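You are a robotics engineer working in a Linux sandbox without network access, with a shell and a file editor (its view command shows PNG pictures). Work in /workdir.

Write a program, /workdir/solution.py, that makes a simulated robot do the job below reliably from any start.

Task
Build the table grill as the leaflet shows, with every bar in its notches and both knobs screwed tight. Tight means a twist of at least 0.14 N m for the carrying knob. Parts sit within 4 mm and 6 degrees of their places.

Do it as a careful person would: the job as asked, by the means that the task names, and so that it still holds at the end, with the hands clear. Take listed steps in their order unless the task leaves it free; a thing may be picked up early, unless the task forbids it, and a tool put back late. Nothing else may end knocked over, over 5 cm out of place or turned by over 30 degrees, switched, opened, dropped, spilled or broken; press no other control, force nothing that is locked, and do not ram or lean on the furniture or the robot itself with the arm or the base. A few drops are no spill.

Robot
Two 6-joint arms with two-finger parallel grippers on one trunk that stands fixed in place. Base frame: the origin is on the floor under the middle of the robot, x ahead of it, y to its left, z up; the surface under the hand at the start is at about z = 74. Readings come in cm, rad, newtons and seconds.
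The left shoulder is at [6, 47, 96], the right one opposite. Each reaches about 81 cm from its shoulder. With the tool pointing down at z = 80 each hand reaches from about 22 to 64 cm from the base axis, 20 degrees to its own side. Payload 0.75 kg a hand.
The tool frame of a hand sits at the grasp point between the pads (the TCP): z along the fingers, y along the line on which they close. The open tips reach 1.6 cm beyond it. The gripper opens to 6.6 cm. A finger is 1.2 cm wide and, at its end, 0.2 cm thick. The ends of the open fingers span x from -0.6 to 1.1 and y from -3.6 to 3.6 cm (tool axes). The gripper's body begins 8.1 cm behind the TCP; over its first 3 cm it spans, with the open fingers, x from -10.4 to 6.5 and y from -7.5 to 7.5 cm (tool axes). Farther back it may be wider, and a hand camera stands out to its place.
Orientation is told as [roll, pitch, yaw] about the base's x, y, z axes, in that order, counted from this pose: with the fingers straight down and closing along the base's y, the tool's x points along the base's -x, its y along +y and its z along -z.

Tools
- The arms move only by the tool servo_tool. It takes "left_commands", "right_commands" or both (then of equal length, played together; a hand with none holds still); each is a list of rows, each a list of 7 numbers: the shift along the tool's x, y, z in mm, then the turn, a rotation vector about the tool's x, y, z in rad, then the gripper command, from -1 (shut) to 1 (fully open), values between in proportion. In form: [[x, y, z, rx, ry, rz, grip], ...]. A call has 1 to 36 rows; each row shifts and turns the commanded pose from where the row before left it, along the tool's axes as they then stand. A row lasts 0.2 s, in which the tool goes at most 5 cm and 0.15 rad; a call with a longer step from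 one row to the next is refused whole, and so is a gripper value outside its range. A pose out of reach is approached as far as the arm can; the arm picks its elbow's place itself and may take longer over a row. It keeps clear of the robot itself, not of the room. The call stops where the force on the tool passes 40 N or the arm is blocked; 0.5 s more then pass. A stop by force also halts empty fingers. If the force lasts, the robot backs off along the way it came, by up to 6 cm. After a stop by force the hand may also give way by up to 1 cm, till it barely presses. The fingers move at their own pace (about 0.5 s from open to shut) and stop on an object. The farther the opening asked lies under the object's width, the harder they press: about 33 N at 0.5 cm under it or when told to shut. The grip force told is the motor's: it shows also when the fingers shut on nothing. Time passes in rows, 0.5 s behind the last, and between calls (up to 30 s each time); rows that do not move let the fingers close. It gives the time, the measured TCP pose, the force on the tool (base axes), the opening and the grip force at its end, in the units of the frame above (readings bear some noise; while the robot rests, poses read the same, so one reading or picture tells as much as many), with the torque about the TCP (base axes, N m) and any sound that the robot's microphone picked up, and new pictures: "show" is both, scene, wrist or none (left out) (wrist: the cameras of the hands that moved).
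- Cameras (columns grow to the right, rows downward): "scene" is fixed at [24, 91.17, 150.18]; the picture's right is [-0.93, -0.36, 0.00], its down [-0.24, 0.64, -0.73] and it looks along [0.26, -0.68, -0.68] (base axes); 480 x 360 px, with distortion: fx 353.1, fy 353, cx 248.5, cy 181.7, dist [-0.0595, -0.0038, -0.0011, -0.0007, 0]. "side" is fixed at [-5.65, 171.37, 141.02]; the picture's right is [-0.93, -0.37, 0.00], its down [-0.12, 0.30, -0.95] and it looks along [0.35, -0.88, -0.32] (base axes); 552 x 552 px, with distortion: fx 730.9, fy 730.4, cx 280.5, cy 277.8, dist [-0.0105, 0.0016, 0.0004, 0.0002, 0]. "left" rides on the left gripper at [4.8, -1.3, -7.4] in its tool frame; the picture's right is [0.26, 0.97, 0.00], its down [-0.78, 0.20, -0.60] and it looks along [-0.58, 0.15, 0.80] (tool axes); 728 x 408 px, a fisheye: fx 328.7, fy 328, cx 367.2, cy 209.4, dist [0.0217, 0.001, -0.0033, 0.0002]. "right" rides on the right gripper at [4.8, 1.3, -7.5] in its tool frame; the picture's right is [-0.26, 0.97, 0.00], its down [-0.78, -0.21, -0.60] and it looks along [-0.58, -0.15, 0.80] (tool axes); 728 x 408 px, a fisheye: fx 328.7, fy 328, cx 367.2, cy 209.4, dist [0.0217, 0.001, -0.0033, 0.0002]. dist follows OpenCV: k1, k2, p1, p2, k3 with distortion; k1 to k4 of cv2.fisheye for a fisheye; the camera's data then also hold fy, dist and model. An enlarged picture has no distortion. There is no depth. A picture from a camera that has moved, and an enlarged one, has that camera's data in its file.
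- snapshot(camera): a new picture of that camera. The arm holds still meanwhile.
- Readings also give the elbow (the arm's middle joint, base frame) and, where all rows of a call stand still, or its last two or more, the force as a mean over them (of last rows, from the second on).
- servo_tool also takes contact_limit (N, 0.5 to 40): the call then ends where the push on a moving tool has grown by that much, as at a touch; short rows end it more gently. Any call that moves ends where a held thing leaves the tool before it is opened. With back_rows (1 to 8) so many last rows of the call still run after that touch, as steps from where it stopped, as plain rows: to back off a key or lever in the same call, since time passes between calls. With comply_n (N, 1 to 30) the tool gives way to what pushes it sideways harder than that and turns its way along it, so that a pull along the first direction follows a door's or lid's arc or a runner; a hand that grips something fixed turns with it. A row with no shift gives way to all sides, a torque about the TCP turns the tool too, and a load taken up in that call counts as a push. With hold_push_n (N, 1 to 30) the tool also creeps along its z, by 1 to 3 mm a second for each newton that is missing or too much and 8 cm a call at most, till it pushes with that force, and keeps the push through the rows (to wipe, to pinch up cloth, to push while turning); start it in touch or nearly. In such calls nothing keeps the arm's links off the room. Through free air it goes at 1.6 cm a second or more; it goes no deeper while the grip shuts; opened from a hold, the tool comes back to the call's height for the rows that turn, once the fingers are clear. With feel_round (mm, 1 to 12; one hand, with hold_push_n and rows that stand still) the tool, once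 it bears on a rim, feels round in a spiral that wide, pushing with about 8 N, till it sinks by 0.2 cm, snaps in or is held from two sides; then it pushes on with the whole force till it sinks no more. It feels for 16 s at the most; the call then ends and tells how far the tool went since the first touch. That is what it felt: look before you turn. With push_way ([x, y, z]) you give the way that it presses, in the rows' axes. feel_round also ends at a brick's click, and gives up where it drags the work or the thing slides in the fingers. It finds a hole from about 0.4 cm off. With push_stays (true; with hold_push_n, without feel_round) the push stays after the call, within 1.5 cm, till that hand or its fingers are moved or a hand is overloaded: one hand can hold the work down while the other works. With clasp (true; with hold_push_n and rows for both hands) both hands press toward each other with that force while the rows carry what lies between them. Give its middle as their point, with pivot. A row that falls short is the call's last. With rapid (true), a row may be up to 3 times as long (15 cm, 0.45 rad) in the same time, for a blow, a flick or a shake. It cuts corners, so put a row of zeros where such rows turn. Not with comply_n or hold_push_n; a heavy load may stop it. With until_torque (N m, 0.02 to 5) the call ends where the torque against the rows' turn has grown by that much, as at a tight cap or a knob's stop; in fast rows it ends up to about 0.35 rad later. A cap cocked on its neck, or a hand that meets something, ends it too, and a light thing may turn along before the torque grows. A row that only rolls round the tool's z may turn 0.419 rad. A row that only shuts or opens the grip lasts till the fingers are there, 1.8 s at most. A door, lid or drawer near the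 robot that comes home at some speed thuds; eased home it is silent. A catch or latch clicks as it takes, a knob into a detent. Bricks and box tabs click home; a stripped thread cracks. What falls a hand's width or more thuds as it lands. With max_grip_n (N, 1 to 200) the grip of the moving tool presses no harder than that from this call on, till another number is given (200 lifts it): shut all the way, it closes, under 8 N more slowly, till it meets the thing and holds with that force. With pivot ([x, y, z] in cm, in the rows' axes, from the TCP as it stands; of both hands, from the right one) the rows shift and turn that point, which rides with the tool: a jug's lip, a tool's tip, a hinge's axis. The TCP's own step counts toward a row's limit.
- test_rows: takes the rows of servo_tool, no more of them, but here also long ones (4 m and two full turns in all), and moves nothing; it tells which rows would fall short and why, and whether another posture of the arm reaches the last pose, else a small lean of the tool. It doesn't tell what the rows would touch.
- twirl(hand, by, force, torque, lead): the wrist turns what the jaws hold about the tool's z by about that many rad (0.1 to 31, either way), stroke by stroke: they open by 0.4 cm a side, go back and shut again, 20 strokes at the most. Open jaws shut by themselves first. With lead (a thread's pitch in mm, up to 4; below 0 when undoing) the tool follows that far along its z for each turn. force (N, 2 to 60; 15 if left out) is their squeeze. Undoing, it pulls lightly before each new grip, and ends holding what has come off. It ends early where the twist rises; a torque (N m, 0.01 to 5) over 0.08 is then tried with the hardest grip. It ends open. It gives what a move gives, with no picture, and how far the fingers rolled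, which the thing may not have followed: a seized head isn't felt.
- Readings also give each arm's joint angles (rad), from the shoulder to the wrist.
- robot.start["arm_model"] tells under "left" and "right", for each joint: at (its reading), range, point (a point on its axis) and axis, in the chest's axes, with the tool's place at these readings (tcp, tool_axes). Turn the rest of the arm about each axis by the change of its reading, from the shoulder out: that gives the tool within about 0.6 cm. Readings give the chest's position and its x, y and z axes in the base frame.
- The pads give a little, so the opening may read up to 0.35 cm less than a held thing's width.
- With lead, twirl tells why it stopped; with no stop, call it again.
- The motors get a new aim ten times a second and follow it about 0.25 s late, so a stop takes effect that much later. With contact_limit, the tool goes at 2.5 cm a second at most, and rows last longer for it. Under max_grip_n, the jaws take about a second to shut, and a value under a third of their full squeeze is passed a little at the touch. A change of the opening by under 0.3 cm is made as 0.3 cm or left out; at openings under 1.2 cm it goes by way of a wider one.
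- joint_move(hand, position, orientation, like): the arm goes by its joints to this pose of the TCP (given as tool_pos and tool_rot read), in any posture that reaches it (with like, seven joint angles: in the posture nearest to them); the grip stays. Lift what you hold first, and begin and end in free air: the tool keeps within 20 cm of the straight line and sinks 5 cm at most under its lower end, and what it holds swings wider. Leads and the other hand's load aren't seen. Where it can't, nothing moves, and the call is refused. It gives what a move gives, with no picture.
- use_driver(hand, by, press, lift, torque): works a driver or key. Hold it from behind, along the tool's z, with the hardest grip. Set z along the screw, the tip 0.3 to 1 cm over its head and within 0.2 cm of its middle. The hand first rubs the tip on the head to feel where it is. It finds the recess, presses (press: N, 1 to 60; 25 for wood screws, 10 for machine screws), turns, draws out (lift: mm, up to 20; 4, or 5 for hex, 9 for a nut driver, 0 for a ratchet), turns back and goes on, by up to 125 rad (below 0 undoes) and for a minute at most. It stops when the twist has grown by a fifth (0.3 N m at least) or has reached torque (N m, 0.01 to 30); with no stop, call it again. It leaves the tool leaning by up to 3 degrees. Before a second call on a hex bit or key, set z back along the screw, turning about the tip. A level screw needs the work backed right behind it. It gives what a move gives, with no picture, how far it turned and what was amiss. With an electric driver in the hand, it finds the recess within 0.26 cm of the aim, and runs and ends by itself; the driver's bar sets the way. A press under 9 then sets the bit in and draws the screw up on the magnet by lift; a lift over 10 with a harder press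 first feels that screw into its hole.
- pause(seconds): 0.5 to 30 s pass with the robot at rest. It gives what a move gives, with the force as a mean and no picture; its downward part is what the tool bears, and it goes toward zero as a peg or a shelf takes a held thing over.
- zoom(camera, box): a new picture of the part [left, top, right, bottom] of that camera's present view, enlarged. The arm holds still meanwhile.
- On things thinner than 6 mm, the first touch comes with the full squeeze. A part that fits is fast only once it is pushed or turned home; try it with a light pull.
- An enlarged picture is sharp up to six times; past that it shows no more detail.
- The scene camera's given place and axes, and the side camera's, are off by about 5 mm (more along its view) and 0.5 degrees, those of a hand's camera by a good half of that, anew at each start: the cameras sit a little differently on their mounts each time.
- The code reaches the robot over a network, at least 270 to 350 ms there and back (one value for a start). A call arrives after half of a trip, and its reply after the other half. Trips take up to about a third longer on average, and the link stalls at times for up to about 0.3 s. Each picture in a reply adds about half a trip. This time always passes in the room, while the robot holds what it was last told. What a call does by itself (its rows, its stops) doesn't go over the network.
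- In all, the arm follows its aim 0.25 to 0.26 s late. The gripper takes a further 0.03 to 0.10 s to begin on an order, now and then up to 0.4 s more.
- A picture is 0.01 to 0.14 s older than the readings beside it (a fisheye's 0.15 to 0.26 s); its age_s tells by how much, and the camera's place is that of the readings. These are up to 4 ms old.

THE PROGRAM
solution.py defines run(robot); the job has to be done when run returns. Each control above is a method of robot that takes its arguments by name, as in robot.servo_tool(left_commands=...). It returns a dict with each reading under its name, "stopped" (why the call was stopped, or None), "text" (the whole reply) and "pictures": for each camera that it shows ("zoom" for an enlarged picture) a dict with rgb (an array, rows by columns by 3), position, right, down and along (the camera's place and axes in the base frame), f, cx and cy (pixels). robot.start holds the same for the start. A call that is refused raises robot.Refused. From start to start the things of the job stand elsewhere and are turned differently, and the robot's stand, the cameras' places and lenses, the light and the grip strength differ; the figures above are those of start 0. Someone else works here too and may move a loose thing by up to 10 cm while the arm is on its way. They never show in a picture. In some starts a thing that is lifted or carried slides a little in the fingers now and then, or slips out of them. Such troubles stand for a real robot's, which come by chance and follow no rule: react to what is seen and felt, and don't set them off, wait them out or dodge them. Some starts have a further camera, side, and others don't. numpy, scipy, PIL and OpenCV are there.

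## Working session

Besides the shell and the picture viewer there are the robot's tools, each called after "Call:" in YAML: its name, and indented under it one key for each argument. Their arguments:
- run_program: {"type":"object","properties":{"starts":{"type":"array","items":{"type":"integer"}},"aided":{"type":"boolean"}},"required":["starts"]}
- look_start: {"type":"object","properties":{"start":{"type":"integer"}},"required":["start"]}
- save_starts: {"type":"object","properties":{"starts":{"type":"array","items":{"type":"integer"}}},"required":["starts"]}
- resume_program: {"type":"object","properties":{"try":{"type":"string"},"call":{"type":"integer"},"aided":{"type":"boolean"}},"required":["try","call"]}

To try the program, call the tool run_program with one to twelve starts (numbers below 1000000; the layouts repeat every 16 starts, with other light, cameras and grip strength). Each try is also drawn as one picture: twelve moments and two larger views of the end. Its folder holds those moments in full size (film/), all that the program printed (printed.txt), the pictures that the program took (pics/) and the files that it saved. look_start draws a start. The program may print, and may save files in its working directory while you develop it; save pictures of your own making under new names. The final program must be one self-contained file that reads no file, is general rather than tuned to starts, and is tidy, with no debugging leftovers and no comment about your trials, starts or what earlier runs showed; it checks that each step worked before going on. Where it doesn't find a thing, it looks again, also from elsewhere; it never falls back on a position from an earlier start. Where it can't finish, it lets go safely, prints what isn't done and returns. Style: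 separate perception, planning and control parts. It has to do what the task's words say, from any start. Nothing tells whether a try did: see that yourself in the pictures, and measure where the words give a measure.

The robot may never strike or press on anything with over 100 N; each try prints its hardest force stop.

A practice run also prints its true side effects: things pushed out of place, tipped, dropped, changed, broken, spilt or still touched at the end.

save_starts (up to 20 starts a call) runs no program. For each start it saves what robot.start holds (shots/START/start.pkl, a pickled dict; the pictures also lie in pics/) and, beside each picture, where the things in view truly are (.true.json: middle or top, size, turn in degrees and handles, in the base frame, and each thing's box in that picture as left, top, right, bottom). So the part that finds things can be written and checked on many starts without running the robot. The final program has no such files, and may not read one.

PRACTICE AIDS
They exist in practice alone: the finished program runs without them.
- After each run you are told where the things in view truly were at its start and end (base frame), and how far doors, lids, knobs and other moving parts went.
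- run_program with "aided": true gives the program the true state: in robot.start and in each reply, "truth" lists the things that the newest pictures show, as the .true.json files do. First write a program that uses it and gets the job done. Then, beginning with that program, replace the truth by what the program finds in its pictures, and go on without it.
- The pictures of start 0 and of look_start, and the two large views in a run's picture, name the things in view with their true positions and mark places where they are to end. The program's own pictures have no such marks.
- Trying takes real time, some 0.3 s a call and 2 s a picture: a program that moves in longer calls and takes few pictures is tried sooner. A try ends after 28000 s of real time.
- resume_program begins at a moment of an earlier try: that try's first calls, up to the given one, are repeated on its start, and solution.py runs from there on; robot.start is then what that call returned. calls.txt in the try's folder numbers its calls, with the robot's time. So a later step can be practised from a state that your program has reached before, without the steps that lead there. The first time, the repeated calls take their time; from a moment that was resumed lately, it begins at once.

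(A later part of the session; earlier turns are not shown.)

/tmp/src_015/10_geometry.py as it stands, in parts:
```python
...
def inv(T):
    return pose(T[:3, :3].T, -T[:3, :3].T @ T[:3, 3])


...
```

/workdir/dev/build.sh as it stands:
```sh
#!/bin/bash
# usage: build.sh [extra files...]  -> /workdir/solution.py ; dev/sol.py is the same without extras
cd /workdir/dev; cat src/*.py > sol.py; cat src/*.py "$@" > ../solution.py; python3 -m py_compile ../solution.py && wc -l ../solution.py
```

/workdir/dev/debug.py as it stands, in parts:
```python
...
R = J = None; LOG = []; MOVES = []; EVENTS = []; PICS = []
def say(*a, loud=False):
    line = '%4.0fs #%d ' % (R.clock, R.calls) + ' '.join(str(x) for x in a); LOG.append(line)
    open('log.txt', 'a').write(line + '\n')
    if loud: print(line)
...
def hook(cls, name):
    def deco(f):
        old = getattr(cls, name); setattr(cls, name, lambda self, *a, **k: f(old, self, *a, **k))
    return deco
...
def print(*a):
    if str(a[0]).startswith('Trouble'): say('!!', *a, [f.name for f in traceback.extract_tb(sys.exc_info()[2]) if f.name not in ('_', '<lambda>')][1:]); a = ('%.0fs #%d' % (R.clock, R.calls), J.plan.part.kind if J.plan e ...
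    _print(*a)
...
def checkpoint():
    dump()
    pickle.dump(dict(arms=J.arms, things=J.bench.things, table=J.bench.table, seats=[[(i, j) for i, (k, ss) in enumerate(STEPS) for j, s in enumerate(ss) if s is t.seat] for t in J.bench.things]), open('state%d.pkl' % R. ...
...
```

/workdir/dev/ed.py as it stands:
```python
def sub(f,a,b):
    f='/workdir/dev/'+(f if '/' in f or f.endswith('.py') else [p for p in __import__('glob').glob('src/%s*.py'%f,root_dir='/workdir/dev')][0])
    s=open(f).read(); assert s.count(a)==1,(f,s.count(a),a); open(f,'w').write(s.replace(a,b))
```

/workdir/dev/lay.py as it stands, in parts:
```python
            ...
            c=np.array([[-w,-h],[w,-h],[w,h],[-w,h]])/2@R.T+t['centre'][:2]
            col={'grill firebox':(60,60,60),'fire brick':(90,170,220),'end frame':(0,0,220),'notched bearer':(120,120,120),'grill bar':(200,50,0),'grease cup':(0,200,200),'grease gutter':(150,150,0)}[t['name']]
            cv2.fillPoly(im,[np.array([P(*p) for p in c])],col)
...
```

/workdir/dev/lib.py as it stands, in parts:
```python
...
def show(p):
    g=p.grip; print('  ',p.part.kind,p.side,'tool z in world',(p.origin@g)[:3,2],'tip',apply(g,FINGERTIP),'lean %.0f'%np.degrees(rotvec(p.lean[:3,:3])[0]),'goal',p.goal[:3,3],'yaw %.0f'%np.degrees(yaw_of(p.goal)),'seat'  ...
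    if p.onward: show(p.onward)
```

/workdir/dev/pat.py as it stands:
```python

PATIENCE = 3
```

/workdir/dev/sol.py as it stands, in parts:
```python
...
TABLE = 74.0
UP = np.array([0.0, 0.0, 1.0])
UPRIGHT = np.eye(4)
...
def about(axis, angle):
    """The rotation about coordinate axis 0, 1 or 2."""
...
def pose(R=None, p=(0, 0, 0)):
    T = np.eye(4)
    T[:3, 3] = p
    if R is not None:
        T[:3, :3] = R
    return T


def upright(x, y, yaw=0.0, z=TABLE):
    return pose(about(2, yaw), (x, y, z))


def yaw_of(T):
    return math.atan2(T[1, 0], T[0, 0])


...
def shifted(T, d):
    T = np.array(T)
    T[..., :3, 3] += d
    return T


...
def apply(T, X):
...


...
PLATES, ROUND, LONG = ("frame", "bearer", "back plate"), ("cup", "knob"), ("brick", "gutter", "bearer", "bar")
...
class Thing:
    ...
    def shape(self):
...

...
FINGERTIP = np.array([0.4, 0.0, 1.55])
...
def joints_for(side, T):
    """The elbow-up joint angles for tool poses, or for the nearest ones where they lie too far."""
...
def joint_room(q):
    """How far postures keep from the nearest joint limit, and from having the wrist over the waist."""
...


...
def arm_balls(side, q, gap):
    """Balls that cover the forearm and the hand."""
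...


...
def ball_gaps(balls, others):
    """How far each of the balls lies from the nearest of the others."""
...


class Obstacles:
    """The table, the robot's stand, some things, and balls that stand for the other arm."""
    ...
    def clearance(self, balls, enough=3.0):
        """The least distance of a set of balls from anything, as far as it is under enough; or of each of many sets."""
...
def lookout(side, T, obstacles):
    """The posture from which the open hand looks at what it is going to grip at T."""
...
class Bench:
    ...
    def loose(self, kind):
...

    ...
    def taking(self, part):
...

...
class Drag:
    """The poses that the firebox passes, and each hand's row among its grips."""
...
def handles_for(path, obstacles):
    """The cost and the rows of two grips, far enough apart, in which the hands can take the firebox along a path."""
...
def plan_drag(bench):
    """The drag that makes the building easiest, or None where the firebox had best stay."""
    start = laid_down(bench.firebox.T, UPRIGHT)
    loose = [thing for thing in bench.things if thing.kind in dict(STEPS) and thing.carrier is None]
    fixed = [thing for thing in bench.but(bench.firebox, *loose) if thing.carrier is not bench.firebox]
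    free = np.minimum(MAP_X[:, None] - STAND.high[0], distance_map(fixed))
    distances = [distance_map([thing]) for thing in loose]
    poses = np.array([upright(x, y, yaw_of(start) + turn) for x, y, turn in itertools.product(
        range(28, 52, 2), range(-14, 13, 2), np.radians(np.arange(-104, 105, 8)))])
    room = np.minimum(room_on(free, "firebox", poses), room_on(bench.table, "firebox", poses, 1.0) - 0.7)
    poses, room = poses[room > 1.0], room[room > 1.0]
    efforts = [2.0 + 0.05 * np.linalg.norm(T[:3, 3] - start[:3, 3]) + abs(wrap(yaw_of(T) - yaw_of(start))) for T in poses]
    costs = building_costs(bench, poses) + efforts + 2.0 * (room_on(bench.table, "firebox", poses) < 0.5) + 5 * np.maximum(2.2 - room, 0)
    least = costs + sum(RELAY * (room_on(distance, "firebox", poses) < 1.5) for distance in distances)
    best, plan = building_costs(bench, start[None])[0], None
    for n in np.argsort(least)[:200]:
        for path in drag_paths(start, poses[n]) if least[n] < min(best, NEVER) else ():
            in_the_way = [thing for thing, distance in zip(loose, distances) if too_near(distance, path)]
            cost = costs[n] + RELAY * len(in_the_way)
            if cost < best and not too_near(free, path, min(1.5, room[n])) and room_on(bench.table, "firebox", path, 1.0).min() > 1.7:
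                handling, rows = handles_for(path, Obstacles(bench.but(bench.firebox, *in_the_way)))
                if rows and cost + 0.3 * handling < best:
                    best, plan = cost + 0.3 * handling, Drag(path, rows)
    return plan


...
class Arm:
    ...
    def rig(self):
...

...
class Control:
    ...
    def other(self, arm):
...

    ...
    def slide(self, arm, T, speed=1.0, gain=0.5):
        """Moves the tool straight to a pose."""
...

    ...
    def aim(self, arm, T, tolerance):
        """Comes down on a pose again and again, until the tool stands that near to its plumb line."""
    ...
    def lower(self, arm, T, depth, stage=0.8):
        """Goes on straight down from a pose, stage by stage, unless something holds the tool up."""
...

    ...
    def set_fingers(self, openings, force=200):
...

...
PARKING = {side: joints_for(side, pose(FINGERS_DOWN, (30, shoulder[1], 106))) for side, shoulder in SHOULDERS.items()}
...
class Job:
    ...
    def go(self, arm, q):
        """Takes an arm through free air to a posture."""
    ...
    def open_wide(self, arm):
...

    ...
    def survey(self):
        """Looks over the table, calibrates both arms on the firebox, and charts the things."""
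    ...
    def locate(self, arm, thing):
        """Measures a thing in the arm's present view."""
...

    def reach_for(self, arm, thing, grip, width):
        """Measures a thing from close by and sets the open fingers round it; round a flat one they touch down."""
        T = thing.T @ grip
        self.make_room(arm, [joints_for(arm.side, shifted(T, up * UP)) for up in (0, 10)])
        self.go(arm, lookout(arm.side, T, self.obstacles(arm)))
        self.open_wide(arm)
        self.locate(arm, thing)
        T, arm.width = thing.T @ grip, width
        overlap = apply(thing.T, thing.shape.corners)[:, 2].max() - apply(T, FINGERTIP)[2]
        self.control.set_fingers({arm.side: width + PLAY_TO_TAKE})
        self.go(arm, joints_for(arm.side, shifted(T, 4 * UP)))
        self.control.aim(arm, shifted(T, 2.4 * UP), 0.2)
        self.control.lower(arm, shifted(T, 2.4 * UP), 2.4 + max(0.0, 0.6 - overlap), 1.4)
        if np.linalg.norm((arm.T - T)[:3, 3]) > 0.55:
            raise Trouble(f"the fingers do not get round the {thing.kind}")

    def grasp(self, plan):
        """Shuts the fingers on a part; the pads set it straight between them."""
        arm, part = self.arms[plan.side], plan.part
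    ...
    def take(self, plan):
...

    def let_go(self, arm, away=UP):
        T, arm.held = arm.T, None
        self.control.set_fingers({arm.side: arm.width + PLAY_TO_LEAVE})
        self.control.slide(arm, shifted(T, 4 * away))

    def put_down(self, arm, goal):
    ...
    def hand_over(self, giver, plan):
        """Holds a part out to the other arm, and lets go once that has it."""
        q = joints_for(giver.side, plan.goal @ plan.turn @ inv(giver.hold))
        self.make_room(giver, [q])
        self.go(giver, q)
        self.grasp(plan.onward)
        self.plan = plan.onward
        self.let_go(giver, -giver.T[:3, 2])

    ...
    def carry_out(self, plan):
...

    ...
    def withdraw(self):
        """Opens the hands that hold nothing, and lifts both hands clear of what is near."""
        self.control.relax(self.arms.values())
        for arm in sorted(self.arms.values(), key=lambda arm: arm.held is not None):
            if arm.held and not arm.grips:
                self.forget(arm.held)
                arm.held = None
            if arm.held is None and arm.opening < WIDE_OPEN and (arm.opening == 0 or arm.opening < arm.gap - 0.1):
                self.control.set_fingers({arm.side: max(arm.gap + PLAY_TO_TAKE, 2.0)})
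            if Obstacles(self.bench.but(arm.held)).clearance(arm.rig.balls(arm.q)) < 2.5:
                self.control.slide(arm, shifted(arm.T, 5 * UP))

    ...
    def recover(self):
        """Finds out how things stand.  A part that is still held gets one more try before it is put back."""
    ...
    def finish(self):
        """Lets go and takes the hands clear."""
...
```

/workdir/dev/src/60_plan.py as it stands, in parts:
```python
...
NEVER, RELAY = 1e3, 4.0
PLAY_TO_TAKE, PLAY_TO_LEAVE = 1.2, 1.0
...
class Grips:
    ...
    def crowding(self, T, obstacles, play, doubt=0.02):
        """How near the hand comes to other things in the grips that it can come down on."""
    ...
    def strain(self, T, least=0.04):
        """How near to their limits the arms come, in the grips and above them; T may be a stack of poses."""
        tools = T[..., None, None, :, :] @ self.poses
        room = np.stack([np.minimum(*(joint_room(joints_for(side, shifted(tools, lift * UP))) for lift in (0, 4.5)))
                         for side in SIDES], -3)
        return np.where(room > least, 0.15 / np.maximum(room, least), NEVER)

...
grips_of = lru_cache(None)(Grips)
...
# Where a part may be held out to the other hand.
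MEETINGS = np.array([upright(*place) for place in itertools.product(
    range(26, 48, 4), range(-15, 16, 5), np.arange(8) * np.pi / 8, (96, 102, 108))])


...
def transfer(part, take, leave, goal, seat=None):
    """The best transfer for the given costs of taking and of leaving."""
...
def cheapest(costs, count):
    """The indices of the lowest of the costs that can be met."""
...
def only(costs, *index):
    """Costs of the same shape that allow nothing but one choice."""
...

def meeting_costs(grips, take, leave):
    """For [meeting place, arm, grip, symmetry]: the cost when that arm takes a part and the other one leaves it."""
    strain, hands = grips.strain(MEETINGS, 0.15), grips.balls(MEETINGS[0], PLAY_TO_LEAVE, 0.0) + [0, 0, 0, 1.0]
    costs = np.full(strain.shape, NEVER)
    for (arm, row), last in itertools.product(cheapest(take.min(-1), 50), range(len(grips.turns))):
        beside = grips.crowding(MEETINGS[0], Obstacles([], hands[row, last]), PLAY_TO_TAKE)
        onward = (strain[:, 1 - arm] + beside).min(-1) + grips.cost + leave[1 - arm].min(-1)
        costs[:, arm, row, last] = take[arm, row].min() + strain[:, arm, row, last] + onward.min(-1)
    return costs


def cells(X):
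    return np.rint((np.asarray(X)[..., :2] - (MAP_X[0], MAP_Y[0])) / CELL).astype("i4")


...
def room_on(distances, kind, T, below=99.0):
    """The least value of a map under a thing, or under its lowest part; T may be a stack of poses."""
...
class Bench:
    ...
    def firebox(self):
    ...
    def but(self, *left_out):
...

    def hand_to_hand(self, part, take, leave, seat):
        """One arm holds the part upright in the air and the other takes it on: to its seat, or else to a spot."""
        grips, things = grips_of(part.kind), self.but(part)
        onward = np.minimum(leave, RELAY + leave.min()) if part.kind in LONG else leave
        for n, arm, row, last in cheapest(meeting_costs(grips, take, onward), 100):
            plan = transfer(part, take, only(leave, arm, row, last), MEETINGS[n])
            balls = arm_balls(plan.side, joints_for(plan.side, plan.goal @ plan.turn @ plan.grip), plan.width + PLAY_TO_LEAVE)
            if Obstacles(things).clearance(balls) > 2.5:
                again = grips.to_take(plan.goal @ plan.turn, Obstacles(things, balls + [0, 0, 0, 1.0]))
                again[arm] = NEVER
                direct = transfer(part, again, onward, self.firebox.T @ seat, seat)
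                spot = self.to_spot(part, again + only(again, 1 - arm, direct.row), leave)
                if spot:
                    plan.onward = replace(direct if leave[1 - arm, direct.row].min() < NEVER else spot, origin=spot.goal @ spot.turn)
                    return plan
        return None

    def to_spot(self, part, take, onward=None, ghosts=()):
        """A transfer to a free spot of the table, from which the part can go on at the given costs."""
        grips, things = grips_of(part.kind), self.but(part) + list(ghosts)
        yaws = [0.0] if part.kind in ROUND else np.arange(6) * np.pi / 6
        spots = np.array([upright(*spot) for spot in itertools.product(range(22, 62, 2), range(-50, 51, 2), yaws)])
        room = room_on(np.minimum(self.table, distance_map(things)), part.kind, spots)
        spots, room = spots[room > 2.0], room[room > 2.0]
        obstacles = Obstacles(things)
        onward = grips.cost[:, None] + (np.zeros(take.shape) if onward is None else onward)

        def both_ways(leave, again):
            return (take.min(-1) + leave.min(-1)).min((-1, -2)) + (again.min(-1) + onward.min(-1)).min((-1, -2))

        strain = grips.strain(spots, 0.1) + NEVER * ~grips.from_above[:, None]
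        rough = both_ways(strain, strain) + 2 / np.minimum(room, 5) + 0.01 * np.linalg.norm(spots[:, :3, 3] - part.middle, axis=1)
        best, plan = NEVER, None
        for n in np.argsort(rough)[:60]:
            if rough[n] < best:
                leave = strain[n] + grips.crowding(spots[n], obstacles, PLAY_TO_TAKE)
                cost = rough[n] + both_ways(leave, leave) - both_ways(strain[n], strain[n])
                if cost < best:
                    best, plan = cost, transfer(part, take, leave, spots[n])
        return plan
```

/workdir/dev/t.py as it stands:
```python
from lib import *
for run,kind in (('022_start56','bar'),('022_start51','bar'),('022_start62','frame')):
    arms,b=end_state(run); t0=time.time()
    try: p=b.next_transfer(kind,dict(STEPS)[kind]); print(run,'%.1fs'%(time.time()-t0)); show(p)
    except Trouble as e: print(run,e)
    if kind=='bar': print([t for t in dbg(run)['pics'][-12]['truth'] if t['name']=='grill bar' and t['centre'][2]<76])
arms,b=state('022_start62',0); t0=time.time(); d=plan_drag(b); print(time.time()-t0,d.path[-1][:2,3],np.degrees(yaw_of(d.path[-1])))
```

```bash
cd /workdir/dev; cat > e.py <<'E'
from ed import sub
s=open('src/60_plan.py').read(); a=s.index('    def hand_to_hand'); b=s.index('    def to_spot')
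s=s[:a]+'''    def hand_to_hand(self, part, take, leave, seat):
        """One arm holds the part out and the other takes it on: to its seat, or else upright to a spot."""
        grips, obstacles = grips_of(part.kind), Obstacles(self.but(part))
        onward = np.minimum(leave, RELAY + leave.min()) if part.kind in LONG else leave
        for T, (arm, row), again in meetings(grips, take, onward):
            first = replace(transfer(part, take, only(leave, arm, row), T), turn=UPRIGHT)
            second = transfer(part, again, onward, self.firebox.T @ seat, seat)
            balls = [arm_balls(plan.side, joints_for(plan.side, T @ plan.grip), plan.width + PLAY_TO_TAKE) for plan in (first, second)]
            if obstacles.clearance(np.concatenate(balls)) > 2.5 and ball_gaps(*balls).min() > 2.0:
                spot = self.to_spot(part, again + only(again, 1 - arm, second.row), leave)
                if spot:
                    first.onward = replace(second if leave[1 - arm, second.row].min() < NEVER else spot, origin=spot.goal @ spot.turn)
                    return first
        return None

'''+s[b:]
a=s.index('def meeting_costs'); b=s.index('def cells')
s=s[:a]+'''def meetings(grips, take, leave):
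    """Yields, best first: a pose in which to hold a part out, the arm and row that hold it, and the other's costs of taking it."""
    strain, aloft, options = grips.strain(MEETINGS, 0.2), upright(60, 0, z=2 * TABLE), []
    hands = grips.balls(aloft, PLAY_TO_TAKE, 0.0) + [0, 0, 0, 1.5]
    for arm, row in cheapest(take.min(-1), 50):
        symmetry = take[arm, row].argmin() % len(grips.turns)
        beside = grips.cost[:, None] + grips.crowding(aloft, Obstacles([], hands[row, symmetry]), PLAY_TO_TAKE)
        costs = take[arm, row].min() + strain[:, arm, row, symmetry] + (
            (strain[:, 1 - arm] + beside).min(-1) + leave[1 - arm].min(-1)).min(-1)
        options += [(costs[n], n, arm, row, beside) for n, in cheapest(costs, 10)]
    for _, n, arm, row, beside in sorted(options, key=lambda option: option[0]):
        yield MEETINGS[n], (arm, row), strain[n] + beside + only(leave, 1 - arm)


'''+s[b:]
open('src/60_plan.py','w').write(s)
sub('60','''MEETINGS = np.array([upright(*place) for place in itertools.product(
    range(26, 48, 4), range(-15, 16, 5), np.arange(8) * np.pi / 8, (96, 102, 108))])
''','''MEETINGS = np.array([upright(x, y, yaw, z) @ pose(about(0, roll)) for x, y, z, yaw, roll in itertools.product(
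    (27, 35, 43), (-9, 0, 9), (96, 104), np.arange(12) * np.pi / 6, np.arange(-2, 3) * np.pi / 4)])
''')
sub('60','''        tools = T[..., None, None, :, :] @ self.poses
''','''        if len(T) > 200:
            return np.concatenate([self.strain(half, least) for half in np.array_split(T, 2)])
        tools = T[..., None, None, :, :] @ self.poses
''')
sub('62','''    least = costs + sum(RELAY * (room_on(distance, "firebox", poses) < 1.5) for distance in distances)
''','''    handling = 0.3 * handles_for(start[None], Obstacles(fixed))[0] + 0.7
    least = costs + handling + sum(RELAY * (room_on(distance, "firebox", poses) < 1.5) for distance in distances)
''')
sub('62','''            if cost < best and''','''            if cost + handling < best and''')
sub('62','''                handling, rows = handles_for(path, Obstacles(bench.but(bench.firebox, *in_the_way)))
                if rows and cost + 0.3 * handling < best:
                    best, plan = cost + 0.3 * handling, Drag(path, rows)
''','''                gripping, rows = handles_for(path, Obstacles(bench.but(bench.firebox, *in_the_way)))
                if rows and cost + 0.3 * gripping < best:
                    best, plan = cost + 0.3 * gripping, Drag(path, rows)
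''')
sub('80','''        overlap = apply(thing.T, thing.shape.corners)[:, 2].max() - apply(T, FINGERTIP)[2]
        self.control.set_fingers({arm.side: width + PLAY_TO_TAKE})
        self.go(arm, joints_for(arm.side, shifted(T, 4 * UP)))
        self.control.aim(arm, shifted(T, 2.4 * UP), 0.2)
        self.control.lower(arm, shifted(T, 2.4 * UP), 2.4 + max(0.0, 0.6 - overlap), 1.4)
''','''        self.control.set_fingers({arm.side: width + PLAY_TO_TAKE})
        self.go(arm, joints_for(arm.side, shifted(T, 4 * self.way_out(arm, T))))
        if self.control.other(arm).held:
            self.control.slide(arm, T)
        else:
            overlap = apply(thing.T, thing.shape.corners)[:, 2].max() - apply(T, FINGERTIP)[2]
            self.control.aim(arm, shifted(T, 2.4 * UP), 0.2)
            self.control.lower(arm, shifted(T, 2.4 * UP), 2.4 + max(0.0, 0.6 - overlap), 1.4)
''')
sub('80','''    def reach_for(''','''    def way_out(self, arm, T):
        """A hand leaves things upward, but what the other hand holds it leaves backward."""
        return -T[:3, 2] if self.control.other(arm).held else UP

    def reach_for(''')
sub('80','def let_go(self, arm, away=UP):','def let_go(self, arm):')
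sub('80','shifted(T, 4 * away)','shifted(T, 4 * self.way_out(arm, T))')
sub('80','self.let_go(giver, -giver.T[:3, 2])','self.let_go(giver)')
sub('80','self.control.slide(arm, shifted(arm.T, 5 * UP))','self.control.slide(arm, shifted(arm.T, 5 * self.way_out(arm, arm.T)))')
sub('lib.py',"'yaw %.0f'%np.degrees(yaw_of(p.goal)),'seat'","'yaw %.0f roll %.0f'%(np.degrees(yaw_of(p.goal)),np.degrees(np.arccos(p.goal[2,2].clip(-1,1)))),'seat'")
E
python3 e.py; ./build.sh debug.py pat.py; export OMP_NUM_THREADS=1; /usr/bin/time -v python3 t.py 2>&1 | grep -v "^\s[A-Z][a-z].*: [0-9]*$\|name" | head -20
```

```text
2583 ../solution.py
bash: line 108: /usr/bin/time: No such file or directory
```

```bash
cd /workdir/dev; cat > e.py <<'E'
from ed import sub
sub('62','''if least[n] < min(best, NEVER) else ():''','''if least[n] < min(best, 0.2 * NEVER) else ():''')
E
python3 e.py; ./build.sh debug.py pat.py; export OMP_NUM_THREADS=1; echo "print(__import__('resource').getrusage(0).ru_maxrss//1024,'MB')" >> t.py; python3 t.py 2>&1 | grep -v name
```

```text
2583 ../solution.py
022_start56 6.8s
   bar left tool z in world [ 0.23  0.06 -0.97] tip [ 5.43 -0.2   0.95] lean 0 goal [ 35.   0. 104.] yaw 30 roll 45  q [-0.8   0.23  1.49 -0.52  0.76  2.15]
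   bar right tool z in world [ 0.15  0.09 -0.98] tip [-2.   0.   0.9] lean 0 goal [ 44.91 -11.25  83.4 ] yaw -84 roll 0 seat q [ 0.66  0.61  1.35  0.17  1.09 -1.1 ]
022_start51 44.7s
   bar right tool z in world [ 0.21  0.07 -0.98] tip [ 5.43 -0.    0.7 ] lean 13 goal [ 43.   9. 104.] yaw -150 roll 90  q [ 0.69  0.86  0.95  1.61  1.41 -0.24]
   bar left tool z in world [-0.   -0.64 -0.77] tip [0.  0.  0.9] lean 0 goal [52.  4. 74.] yaw 90 roll 0  q [-0.56  1.02  1.1  -0.85  0.81 -1.59]
022_start62 2.2s
   frame right tool z in world [ 0.34  0.02 -0.94] tip [-2.1  0.   6. ] lean 0 goal [43.  9. 96.] yaw 150 roll 45  q [0.77 0.55 1.16 0.72 0.89 0.84]
   frame left tool z in world [-0.32 -0.56 -0.77] tip [2.1 0.  6. ] lean 0 goal [56.91 15.89 76.4 ] yaw 0 roll 0 seat q [-0.72  0.64  1.55  0.89  0.58 -1.4 ]
13.217663049697876 [38.  2.] -81.86570441834075
283 MB
```

```bash
cd /workdir/dev; cat > exp3.py <<'E'

NAMES = {'fire brick': 'brick', 'notched bearer': 'bearer', 'grill bar': 'bar', 'grease cup': 'cup', 'grease gutter': 'gutter'}
SEEN = {}
@hook(Control, 'picture')
def _(old, self, *a):
    v = old(self, *a)
    for t in R.truth: SEEN[t['name'], round(t['centre'][0]), round(t['centre'][1])] = t
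    return v
def work(job):
    job.survey(); b = job.bench; rng = np.random.default_rng(int(1000 * abs(job.arms['left'].read[0])))
    for kind, roll, h in (('bar', 1.0, 3), ('bar', 1.3, 5), ('bearer', 0.7, 2), ('cup', 1.1, 3), ('knob', 1.1, 3), ('gutter', 1.25, 4)):
        try:
            part = min([t for t in b.loose(kind) if t.T[2, 2] > 0.99], key=lambda t: b.taking(t).min())
            plan = b.to_spot(part, b.taking(part)); job.take(plan); arm = job.arms[plan.side]; best = []
            for yaw, s, hh in itertools.product(np.arange(8) * np.pi / 4 if kind in ROUND else (0,), (-1, 1), (h, h + 2, h + 4)):
                T = shifted(plan.goal @ plan.turn @ pose(about(2, yaw) @ about(0, s * roll) @ about(2, -yaw)), hh * UP) @ inv(arm.hold); q = joints_for(arm.side, T)
                if joint_room(q) > 0.05 and job.obstacles(arm).clearance(arm.rig.balls(q)) > 1.0: best.append((hh + rng.random(), q))
            if not best: say('no way to topple', kind); job.put_down(arm, plan.origin); continue
            job.go(arm, min(best, key=lambda x: x[0])[1]); arm.held = None; job.control.set_fingers({arm.side: arm.width + 2.0})
            job.control.slide(arm, shifted(arm.T, 5 * UP - 3 * arm.T[:3, 2])); job.go(arm, PARKING[arm.side]); part.T = plan.goal @ pose(about(0, 0.3)); job.fallen.add(kind)
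        except Trouble as t: print('Trouble: %s' % t); job.withdraw()
    SEEN.clear(); job.recover(); checkpoint()
    for t in SEEN.values():
        if t.get('tilt', 0) > 20: say('TRUE', t['name'], t['centre'], t['yaw'], t['tilt'])
    for part in b.things:
        if part.T[2, 2] < 0.9: say('FOUND', part.kind, part.middle, part.T[:3, 2])
    for part in [t for t in b.things if t.T[2, 2] < 0.9]:
        g = grips_of(part.kind); take = b.taking(part); leave = np.zeros(take.shape[:2] + (len(g.turns),)) + NEVER * ~g.from_above[:, None]; t0 = time.process_time(); tilt = np.degrees(np.arccos(part.T[2, 2]))
        plan = b.to_spot(part, take, leave) or (part.kind in LONG and b.hand_to_hand(part, take, leave, UPRIGHT))
        if not plan: say('NO PLAN', part.kind, take.min(), loud=True); continue
        if plan.onward: plan.onward = replace(plan.onward, goal=plan.onward.origin, turn=UPRIGHT, seat=None)
        say('planned in %.0f s' % (time.process_time() - t0))
        try:
            job.carry_out(plan); plan = plan.onward or plan; arm = job.arms[plan.side]
            job.go(arm, lookout(arm.side, part.T @ plan.grip, job.obstacles(arm))); job.open_wide(arm); job.locate(arm, part)
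            say('RIGHTED', part.kind, '%.0f' % tilt, [t.get('tilt', 0) for t in R.truth if NAMES.get(t['name']) == part.kind and np.linalg.norm(t['centre'] - part.middle) < 3], loud=True)
        except Trouble as t:
            print('Trouble: %s' % t); job.finish(); job.plan = None
    job.finish()
E
./build.sh debug.py exp3.py
```

```text
2620 ../solution.py
```

Call:
run_program:
  starts: [3,4,7,16,17,18]
  aided: true

```text
start 3: the program ran to its end; ended at 589 s after 242 calls; force stops 0; side effects: none; picture: runs/023_start3/film.png
truly, at the start (base frame, cm): grill firebox middle [40.6, -1.7, 78.1], turned -89.0 degrees; fire brick middle [28.8, 47.0, 75.3], turned -161.0 degrees; fire brick middle [25.5, 33.0, 75.3], turned 91.0 degrees; fire brick middle [26.9, 16.7, 75.3], turned -99.0 degrees; end frame middle [40.0, -18.5, 80.4], turned 0.0 degrees; notched bearer middle [40.0, -27.1, 76.2], turned 0.0 degrees; end frame middle [40.0, -22.8, 80.4], turned 0.0 degrees; notched bearer middle [40.0, -31.1, 76.2], turned 0.0 degrees; grill bar middle [53.0, 37.9, 75.0], turned -90.0 degrees; grill bar middle [57.7, 45.5, 75.0], turned 92.0 degrees; grill bar middle [48.1, 32.6, 75.0], turned -80.0 degrees; grill bar middle [45.3, 27.1, 75.0], turned -89.0 degrees; grill bar middle [55.6, -7.5, 75.0], turned -175.0 degrees; grill bar middle [47.5, 18.3, 75.0], turned 110.0 degrees; grease cup middle [23.3, -12.7, 75.6], turned 45.0 degrees; grease gutter middle [59.2, -45.5, 74.8], turned 76.0 degrees
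truly, at the end (base frame, cm): grill firebox middle [40.6, -1.7, 78.1], turned -89.0 degrees; fire brick middle [28.8, 47.0, 75.3], turned -161.0 degrees; fire brick middle [25.5, 33.0, 75.3], turned 91.0 degrees; fire brick middle [26.9, 16.7, 75.3], turned -99.0 degrees; end frame middle [40.0, -18.6, 80.4], turned 0.0 degrees; notched bearer middle [40.0, -27.1, 76.2], turned 0.0 degrees; end frame middle [40.0, -22.9, 80.4], turned 0.0 degrees; notched bearer middle [49.7, 30.5, 75.2], turned -179.0 degrees; grill bar middle [53.0, 37.9, 75.0], turned -90.0 degrees; grill bar middle [57.7, 45.5, 75.0], turned 92.0 degrees; grill bar middle [36.4, -43.7, 75.0], turned -90.0 degrees; grill bar middle [39.2, 23.8, 75.0], turned -94.0 degrees; grill bar middle [55.6, -7.5, 75.0], turned -175.0 degrees; grill bar middle [47.5, 18.3, 75.0], turned 110.0 degrees; grease cup middle [23.4, -12.5, 75.6], turned 45.0 degrees; grease gutter middle [59.2, -45.5, 74.8], turned 75.0 degrees
 494s #205 RIGHTED bar 180 [0]
 494s #205 NO PLAN knob 1000.5255315633091
 579s #239 RIGHTED bearer 90 [0]
 589s #242 end
real 585 s, 367 MB

start 4: the program ran to its end; ended at 686 s after 281 calls; force stops 0; side effects: none; picture: runs/023_start4/film.png
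truly, at the start (base frame, cm): grill firebox middle [54.5, -5.3, 78.1], turned -87.0 degrees; fire brick middle [40.1, 34.2, 75.3], turned 45.0 degrees; fire brick middle [39.9, 21.0, 75.3], turned -101.0 degrees; fire brick middle [34.7, 10.4, 75.3], turned -60.0 degrees; end frame middle [46.7, -24.6, 80.4], turned -1.0 degrees; notched bearer middle [46.5, -33.2, 76.2], turned -1.0 degrees; end frame middle [46.6, -28.9, 80.4], turned -1.0 degrees; notched bearer middle [46.4, -37.2, 76.2], turned -1.0 degrees; grill bar middle [64.0, 37.0, 75.0], turned -89.0 degrees; grill bar middle [58.8, 33.2, 75.0], turned -89.0 degrees; grill bar middle [55.4, 24.7, 75.0], turned -112.0 degrees; grill bar middle [61.1, 45.5, 75.0], turned -119.0 degrees; grill bar middle [57.1, 17.7, 75.0], turned -93.0 degrees; grill bar middle [54.0, 10.9, 75.0], turned -85.0 degrees; grease cup middle [30.3, 23.3, 75.6], turned 166.0 degrees; grease gutter middle [56.0, -48.9, 74.8], turned -6.0 degrees
truly, at the end (base frame, cm): grill firebox middle [54.5, -5.3, 78.1], turned -87.0 degrees; fire brick middle [40.1, 34.2, 75.3], turned 45.0 degrees; fire brick middle [39.9, 21.0, 75.3], turned -101.0 degrees; fire brick middle [34.7, 10.4, 75.3], turned -60.0 degrees; end frame middle [46.7, -24.6, 80.4], turned -1.0 degrees; notched bearer middle [46.5, -33.2, 76.2], turned -1.0 degrees; end frame middle [46.6, -28.9, 80.4], turned -1.0 degrees; notched bearer middle [41.7, 47.8, 75.2], turned -150.0 degrees; grill bar middle [64.0, 37.0, 75.0], turned -89.0 degrees; grill bar middle [58.8, 33.2, 75.0], turned -89.0 degrees; grill bar middle [55.4, 24.8, 75.0], turned -111.0 degrees; grill bar middle [61.1, 45.5, 75.0], turned -119.0 degrees; grill bar middle [57.1, 17.7, 75.0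], turned -93.0 degrees; grill bar middle [54.0, 10.9, 75.0], turned -85.0 degrees; grease cup middle [32.3, 31.0, 75.6], turned 73.0 degrees; grease gutter middle [40.7, -7.6, 74.8], turned -84.0 degrees
583s #238 gutter Trouble: the fingers missed the gutter
 674s #278 RIGHTED bearer 90 [0]
 686s #281 end
real 717 s, 554 MB

start 7: the program ran to its end; ended at 636 s after 269 calls; force stops 0; side effects: none; picture: runs/023_start7/film.png
truly, at the start (base frame, cm): grill firebox middle [39.8, 4.4, 78.1], turned -94.0 degrees; fire brick middle [30.5, 43.5, 75.3], turned -81.0 degrees; fire brick middle [29.3, 31.3, 75.3], turned -112.0 degrees; fire brick middle [28.8, 22.3, 75.3], turned -91.0 degrees; end frame middle [30.9, -16.1, 80.4], turned 8.0 degrees; notched bearer middle [32.1, -24.6, 76.2], turned 8.0 degrees; end frame middle [31.5, -20.4, 80.4], turned 8.0 degrees; notched bearer middle [32.6, -28.6, 76.2], turned 8.0 degrees; grill bar middle [63.1, 53.9, 75.0], turned -41.0 degrees; grill bar middle [48.4, 46.3, 75.0], turned -64.0 degrees; grill bar middle [45.6, 38.6, 75.0], turned -85.0 degrees; grill bar middle [61.9, 28.0, 75.0], turned 52.0 degrees; grill bar middle [45.3, 29.9, 75.0], turned -85.0 degrees; grill bar middle [44.0, 22.8, 75.0], turned -77.0 degrees; grease cup middle [21.3, 15.6, 75.6], turned 11.0 degrees; grease gutter middle [35.3, -42.8, 74.8], turned 28.0 degrees
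truly, at the end (base frame, cm): grill firebox middle [39.8, 4.4, 78.1], turned -94.0 degrees; fire brick middle [30.5, 43.5, 75.3], turned -81.0 degrees; fire brick middle [29.3, 31.3, 75.3], turned -112.0 degrees; fire brick middle [28.8, 22.3, 75.3], turned -91.0 degrees; end frame middle [31.0, -16.1, 80.4], turned 8.0 degrees; notched bearer middle [32.1, -24.6, 76.2], turned 8.0 degrees; end frame middle [31.5, -20.4, 80.4], turned 8.0 degrees; notched bearer middle [46.5, 49.7, 75.2], turned 150.0 degrees; grill bar middle [63.1, 53.9, 75.0], turned -41.0 degrees; grill bar middle [54.0, -48.4, 75.0], turned 149.0 degrees; grill bar middle [45.6, 38.6, 75.0], turned -85.0 degrees; grill bar middle [61.9, 28.0, 75.0], turned 52.0 degrees; grill bar middle [50.2, -18.0, 75.0], turned -120.0 degrees; grill bar middle [44.0, 22.8, 75.0], turned -77.0 degrees; grease cup middle [27.2, 14.8, 75.6], turned -16.0 degrees; grease gutter middle [35.3, -43.9, 74.8], turned 32.0 degrees
 478s #202 RIGHTED bar 80 []
 553s #234 RIGHTED bar 180 [0]
 553s #234 NO PLAN gutter 1005.0336596713936
 627s #266 RIGHTED bearer 90 [0]
 636s #269 end
real 627 s, 367 MB

start 16: the program ran to its end; ended at 607 s after 253 calls; force stops 0; side effects: none; picture: runs/023_start16/film.png
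truly, at the start (base frame, cm): grill firebox middle [53.2, 4.9, 78.1], turned -91.0 degrees; fire brick middle [60.3, 56.4, 75.3], turned 64.0 degrees; fire brick middle [34.2, 30.7, 75.3], turned -71.0 degrees; fire brick middle [40.4, 22.0, 75.3], turned -91.0 degrees; end frame middle [54.5, -12.5, 80.4], turned -6.0 degrees; notched bearer middle [53.6, -21.0, 76.2], turned -6.0 degrees; end frame middle [54.0, -16.7, 80.4], turned -6.0 degrees; notched bearer middle [53.2, -25.0, 76.2], turned -6.0 degrees; grill bar middle [41.7, 43.7, 75.0], turned 69.0 degrees; grill bar middle [70.9, 48.5, 75.0], turned 93.0 degrees; grill bar middle [58.5, 38.0, 75.0], turned -93.0 degrees; grill bar middle [60.4, 33.0, 75.0], turned -99.0 degrees; grill bar middle [61.7, 26.9, 75.0], turned -90.0 degrees; grill bar middle [39.7, 54.4, 75.0], turned 82.0 degrees; grease cup middle [37.7, 1.6, 75.6], turned 165.0 degrees; grease gutter middle [55.5, -43.3, 74.8], turned -158.0 degrees
truly, at the end (base frame, cm): grill firebox middle [53.2, 4.9, 78.1], turned -91.0 degrees; fire brick middle [60.3, 56.4, 75.3], turned 64.0 degrees; fire brick middle [34.2, 30.7, 75.3], turned -71.0 degrees; fire brick middle [40.4, 22.0, 75.3], turned -91.0 degrees; end frame middle [54.5, -12.5, 80.4], turned -6.0 degrees; notched bearer middle [53.6, -21.0, 76.2], turned -6.0 degrees; end frame middle [54.0, -16.7, 80.4], turned -6.0 degrees; notched bearer middle [32.3, -7.7, 75.2], turned -90.0 degrees; grill bar middle [42.7, 46.4, 75.0], turned 95.0 degrees; grill bar middle [70.9, 48.5, 75.0], turned 93.0 degrees; grill bar middle [58.5, 38.0, 75.0], turned -93.0 degrees; grill bar middle [60.4, 33.0, 75.0], turned -99.0 degrees; grill bar middle [61.7, 26.9, 75.0], turned -90.0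 degrees; grill bar middle [38.5, -3.6, 75.0], turned 1.0 degrees; grease cup middle [33.7, 11.4, 75.6], turned -108.0 degrees; grease gutter middle [50.0, -43.5, 74.8], turned 153.0 degrees
 486s #202 RIGHTED bar 180 [0]
510s #213 gutter Trouble: the fingers missed the gutter
 599s #250 RIGHTED bearer 90 [0]
 607s #253 end
real 577 s, 379 MB

start 17: the program ran to its end; ended at 558 s after 246 calls; force stops 0; side effects: none; picture: runs/023_start17/film.png
truly, at the start (base frame, cm): grill firebox middle [44.6, -5.7, 78.1], turned -92.0 degrees; fire brick middle [26.4, 32.4, 75.3], turned 172.0 degrees; fire brick middle [28.2, 20.4, 75.3], turned -88.0 degrees; fire brick middle [26.5, -0.9, 75.3], turned -57.0 degrees; end frame middle [41.0, -23.2, 80.4], turned 2.0 degrees; notched bearer middle [41.3, -31.8, 76.2], turned 2.0 degrees; end frame middle [41.2, -27.5, 80.4], turned 2.0 degrees; notched bearer middle [41.5, -35.8, 76.2], turned 2.0 degrees; grill bar middle [48.6, 41.3, 75.0], turned -141.0 degrees; grill bar middle [44.1, 31.3, 75.0], turned -93.0 degrees; grill bar middle [41.9, 26.8, 75.0], turned 91.0 degrees; grill bar middle [45.5, 22.9, 75.0], turned -90.0 degrees; grill bar middle [47.0, 18.5, 75.0], turned -98.0 degrees; grill bar middle [41.1, 13.4, 75.0], turned -84.0 degrees; grease cup middle [22.1, -26.9, 75.6], turned 152.0 degrees; grease gutter middle [49.7, -45.9, 74.8], turned -176.0 degrees
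truly, at the end (base frame, cm): grill firebox middle [44.6, -5.7, 78.1], turned -92.0 degrees; fire brick middle [26.4, 32.4, 75.3], turned 172.0 degrees; fire brick middle [28.2, 20.4, 75.3], turned -88.0 degrees; fire brick middle [26.5, -0.9, 75.3], turned -57.0 degrees; end frame middle [41.0, -23.3, 80.4], turned 2.0 degrees; notched bearer middle [41.3, -31.9, 76.2], turned 2.0 degrees; end frame middle [41.2, -27.6, 80.4], turned 2.0 degrees; notched bearer middle [47.3, 32.2, 75.2], turned -180.0 degrees; grill bar middle [46.7, 40.6, 75.0], turned -105.0 degrees; grill bar middle [58.2, -27.1, 74.9], turned 57.0 degrees; grill bar middle [41.9, 26.8, 75.0], turned 91.0 degrees; grill bar middle [45.5, 22.9, 75.0], turned -90.0 degrees; grill bar middle [47.0, 18.5, 75.0], turned -98.0 degrees; grill bar middle [41.1, 13.4, 75.0], turned -84.0 degrees; grease cup middle [22.2, -26.9, 75.6], turned 152.0 degrees; grease gutter middle [49.5, -46.0, 74.8], turned -176.0 degrees
 464s #209 RIGHTED bar 180 [85]
 546s #243 RIGHTED bearer 90 [0]
 558s #246 end
real 547 s, 368 MB

start 18: the program ran to its end; ended at 676 s after 281 calls; force stops 0; side effects: none; picture: runs/023_start18/film.png
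truly, at the start (base frame, cm): grill firebox middle [49.3, -6.4, 78.1], turned -93.0 degrees; fire brick middle [35.2, 30.8, 75.3], turned -88.0 degrees; fire brick middle [35.4, 23.4, 75.3], turned -92.0 degrees; fire brick middle [31.6, 11.8, 75.3], turned -98.0 degrees; end frame middle [46.0, -23.6, 80.4], turned -1.0 degrees; notched bearer middle [45.9, -32.2, 76.2], turned -1.0 degrees; end frame middle [46.0, -27.9, 80.4], turned -1.0 degrees; notched bearer middle [45.9, -36.2, 76.2], turned -1.0 degrees; grill bar middle [43.7, 43.5, 75.0], turned 56.0 degrees; grill bar middle [51.0, 30.1, 75.0], turned -91.0 degrees; grill bar middle [61.2, 41.8, 75.0], turned -10.0 degrees; grill bar middle [53.8, 23.8, 75.0], turned -96.0 degrees; grill bar middle [52.8, 18.4, 75.0], turned -81.0 degrees; grill bar middle [54.7, 11.9, 75.0], turned -103.0 degrees; grease cup middle [25.9, -1.9, 75.6], turned -75.0 degrees; grease gutter middle [37.6, -52.0, 74.8], turned -143.0 degrees
truly, at the end (base frame, cm): grill firebox middle [49.3, -6.4, 78.1], turned -93.0 degrees; fire brick middle [35.2, 30.8, 75.3], turned -88.0 degrees; fire brick middle [35.4, 23.4, 75.3], turned -92.0 degrees; fire brick middle [31.6, 11.8, 75.3], turned -98.0 degrees; end frame middle [46.0, -23.6, 80.4], turned -1.0 degrees; notched bearer middle [45.9, -32.2, 76.2], turned -1.0 degrees; end frame middle [46.0, -27.9, 80.4], turned -1.0 degrees; notched bearer middle [54.4, 41.8, 75.2], turned 90.0 degrees; grill bar middle [42.0, 44.7, 75.0], turned 57.0 degrees; grill bar middle [30.2, -19.3, 75.0], turned -31.0 degrees; grill bar middle [61.2, 41.8, 75.0], turned -10.0 degrees; grill bar middle [53.8, 23.8, 75.0], turned -96.0 degrees; grill bar middle [52.8, 18.4, 75.0],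 turned -81.0 degrees; grill bar middle [54.7, 11.9, 75.0], turned -103.0 degrees; grease cup middle [48.3, 32.0, 75.6], turned 70.0 degrees; grease gutter middle [37.5, -51.9, 74.8], turned -143.0 degrees
 463s #192 RIGHTED cup 90 []
 531s #221 RIGHTED bar 180 [0]
 584s #244 RIGHTED knob 77 []
 664s #278 RIGHTED bearer 90 [0]
 676s #281 end
real 622 s, 369 MB
```

```bash
cd /workdir/runs; for s in 3 4 7 16 17 18; do echo "-- $s"; grep -h "TRUE\|FOUND\|no way\|planned\|recovered" 023_start$s/log.txt | cut -c1-150; done; grep -A16 "== bar" 023_start17/log.txt | cut -c1-200
```

```text
-- 3
 247s #100 no way to topple cup
 337s #137 no way to topple gutter
 402s #173   recovered firebox:1 brick:3 cup:1 gutter:1 frame:2 bearer:2 bar:6 back plate:1 knob:2 rack:1 leaflet:1
 402s #173 TRUE notched bearer [51.4, -44.3, 74.2] -119.0 90
 402s #173 TRUE grill bar [40.0, 26.7, 74.9] 76.0 180
 402s #173 FOUND bar [40.22 26.34 74.95] [-0. -0. -1.]
 402s #173 FOUND knob [32.62 11.18 75.46] [-0.96  0.17  0.22]
 402s #173 FOUND bearer [ 50.95 -44.77  74.2 ] [ 0.86 -0.5   0.  ]
 402s #173 planned in 2 s
 494s #205 planned in 2 s
-- 4
 140s #58 no way to topple bar
 183s #80 no way to topple bar
 539s #229   recovered firebox:1 brick:3 cup:1 gutter:1 frame:2 bearer:2 bar:6 back plate:1 knob:1 rack:1 leaflet:1
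 539s #229 TRUE notched bearer [40.9, -50.8, 74.2] -30.0 90
 539s #229 FOUND gutter [41.   -8.19 75.1 ] [1.  0.1 0. ]
 539s #229 FOUND bearer [ 40.98 -50.77  74.2 ] [-0.5  -0.87  0.  ]
 539s #229 planned in 2 s
 594s #243 planned in 1 s
-- 7
 291s #119 no way to topple knob
 389s #171   recovered firebox:1 brick:3 cup:1 gutter:1 frame:2 bearer:2 bar:6 back plate:1 knob:2 rack:1 leaflet:1
 389s #171 TRUE grill bar [46.1, 48.9, 81.5] -120.0 74
 389s #171 TRUE grill bar [44.6, 29.1, 74.9] -61.0 85
 389s #171 FOUND bar [44.36 29.25 74.85] [ 0.48 -0.86  0.17]
 389s #171 FOUND bar [47.38 51.64 74.95] [-0. -0. -1.]
 389s #171 FOUND gutter [ 35.48 -43.67  74.85] [ 0. -0. -1.]
 389s #171 FOUND bearer [ 48.84 -41.15  74.2 ] [-0.86  0.51  0.  ]
 389s #171 planned in 3 s
 478s #202 planned in 2 s
 553s #234 planned in 2 s
-- 16
 395s #171   recovered firebox:1 brick:3 cup:1 gutter:1 frame:2 bearer:2 bar:6 back plate:1 knob:2 rack:1 leaflet:1
 395s #171 TRUE notched bearer [32.2, -11.8, 74.2] 92.0 90
 395s #171 TRUE grill bar [38.8, 43.1, 74.9] -95.0 180
 395s #171 FOUND bar [38.55 42.84 74.95] [-0. -0. -1.]
 395s #171 FOUND gutter [ 49.06 -43.94  75.1 ] [-0.46 -0.89  0.  ]
 395s #171 FOUND bearer [ 31.85 -11.92  74.2 ] [1.   0.03 0.  ]
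 395s #171 planned in 2 s
 486s #202 planned in 2 s
 523s #218 planned in 2 s
-- 17
 240s #104 no way to topple cup
 278s #124 no way to topple knob
 313s #142 no way to topple gutter
 377s #179   recovered firebox:1 brick:3 cup:1 gutter:1 frame:2 bearer:2 bar:6 back plate:1 knob:2 rack:1 leaflet:1
 377s #179 TRUE notched bearer [35.3, -50.2, 74.2] -30.0 90
 377s #179 TRUE grill bar [44.9, 32.2, 74.9] -88.0 85
 377s #179 FOUND bar [45.48 31.79 74.95] [-0.  0. -1.]
 377s #179 FOUND bearer [ 35.13 -50.43  74.2 ] [-0.51 -0.86  0.  ]
 377s #179 planned in 2 s
 464s #209 planned in 2 s
-- 18
 321s #132 no way to topple gutter
 384s #168   recovered firebox:1 brick:3 cup:1 gutter:1 frame:2 bearer:2 bar:6 back plate:1 knob:2 rack:1 leaflet:1
 384s #168 TRUE grill bar [48.0, 49.4, 81.0] -119.0 74
 384s #168 FOUND cup [25.29 -2.45 75.6 ] [ 0.98 -0.18  0.  ]
 384s #168 FOUND bar [50.95 53.95 74.95] [-0. -0. -1.]
 384s #168 FOUND knob [27.32 -6.2  75.46] [0.57 0.79 0.22]
 384s #168 FOUND bearer [ 54.08 -50.5   74.2 ] [ 0.47 -0.88  0.  ]
 384s #168 planned in 1 s
 463s #192 planned in 3 s
 531s #221 planned in 0 s
 584s #244 planned in 1 s
 377s #179 == bar left from [45.48 31.79] to spot [43.  9.] tilt 170 tip [ 3.5  -0.    1.55] lean 0 HANDOVER at [ 43.   9. 104.] on to [ 58. -28.]
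 400s #181   locate 40 bar 0.75/250 [0.3 1.0 2.4 | -0.5 -0.0 0.2]
 407s #185   aim [-0.1 -0.8 -0.2] in 1
 412s #187   lower [-1.1  0.8 -0.2] [-0.8  0.5  0.5]
 413s #188   closed [1.46]
 425s #192   locate 41 bar 0.51/262 [1.5 -3.4 -12.6 | -16.8 -2.3 -0.3]
 433s #196   closed [1.36]
 452s #202   aim [-1.1  1.4 -1.4] in 1
 456s #204   lower [-1.5  1.2  0. ] [-0.5  1.   0.7]
 464s #209   locate 42 bar 0.52/261 [-1.8 4.3 0.5 | 0.1 0.0 -3.7]
 464s #209 RIGHTED bar 180 [85]
 464s #209 planned in 2 s
 464s #209 == bearer right from [ 35.74 -49.4 ] to spot [27.  9.] tilt 90 tip [3.6 0.  1.2] lean 0 HANDOVER at [ 27.   9. 104.] on to [48. 32.]
 473s #211   locate 43 bearer 0.83/180 [0.7 -2.3 0.3 | -0.6 -0.1 -0.0]
 480s #215   aim [-0.4  0.9 -0.3] in 1
 485s #217   lower [ 0.8  1.6 -0. ] [0.6 1.9 3.3]
 486s #218   closed [2.35]
```

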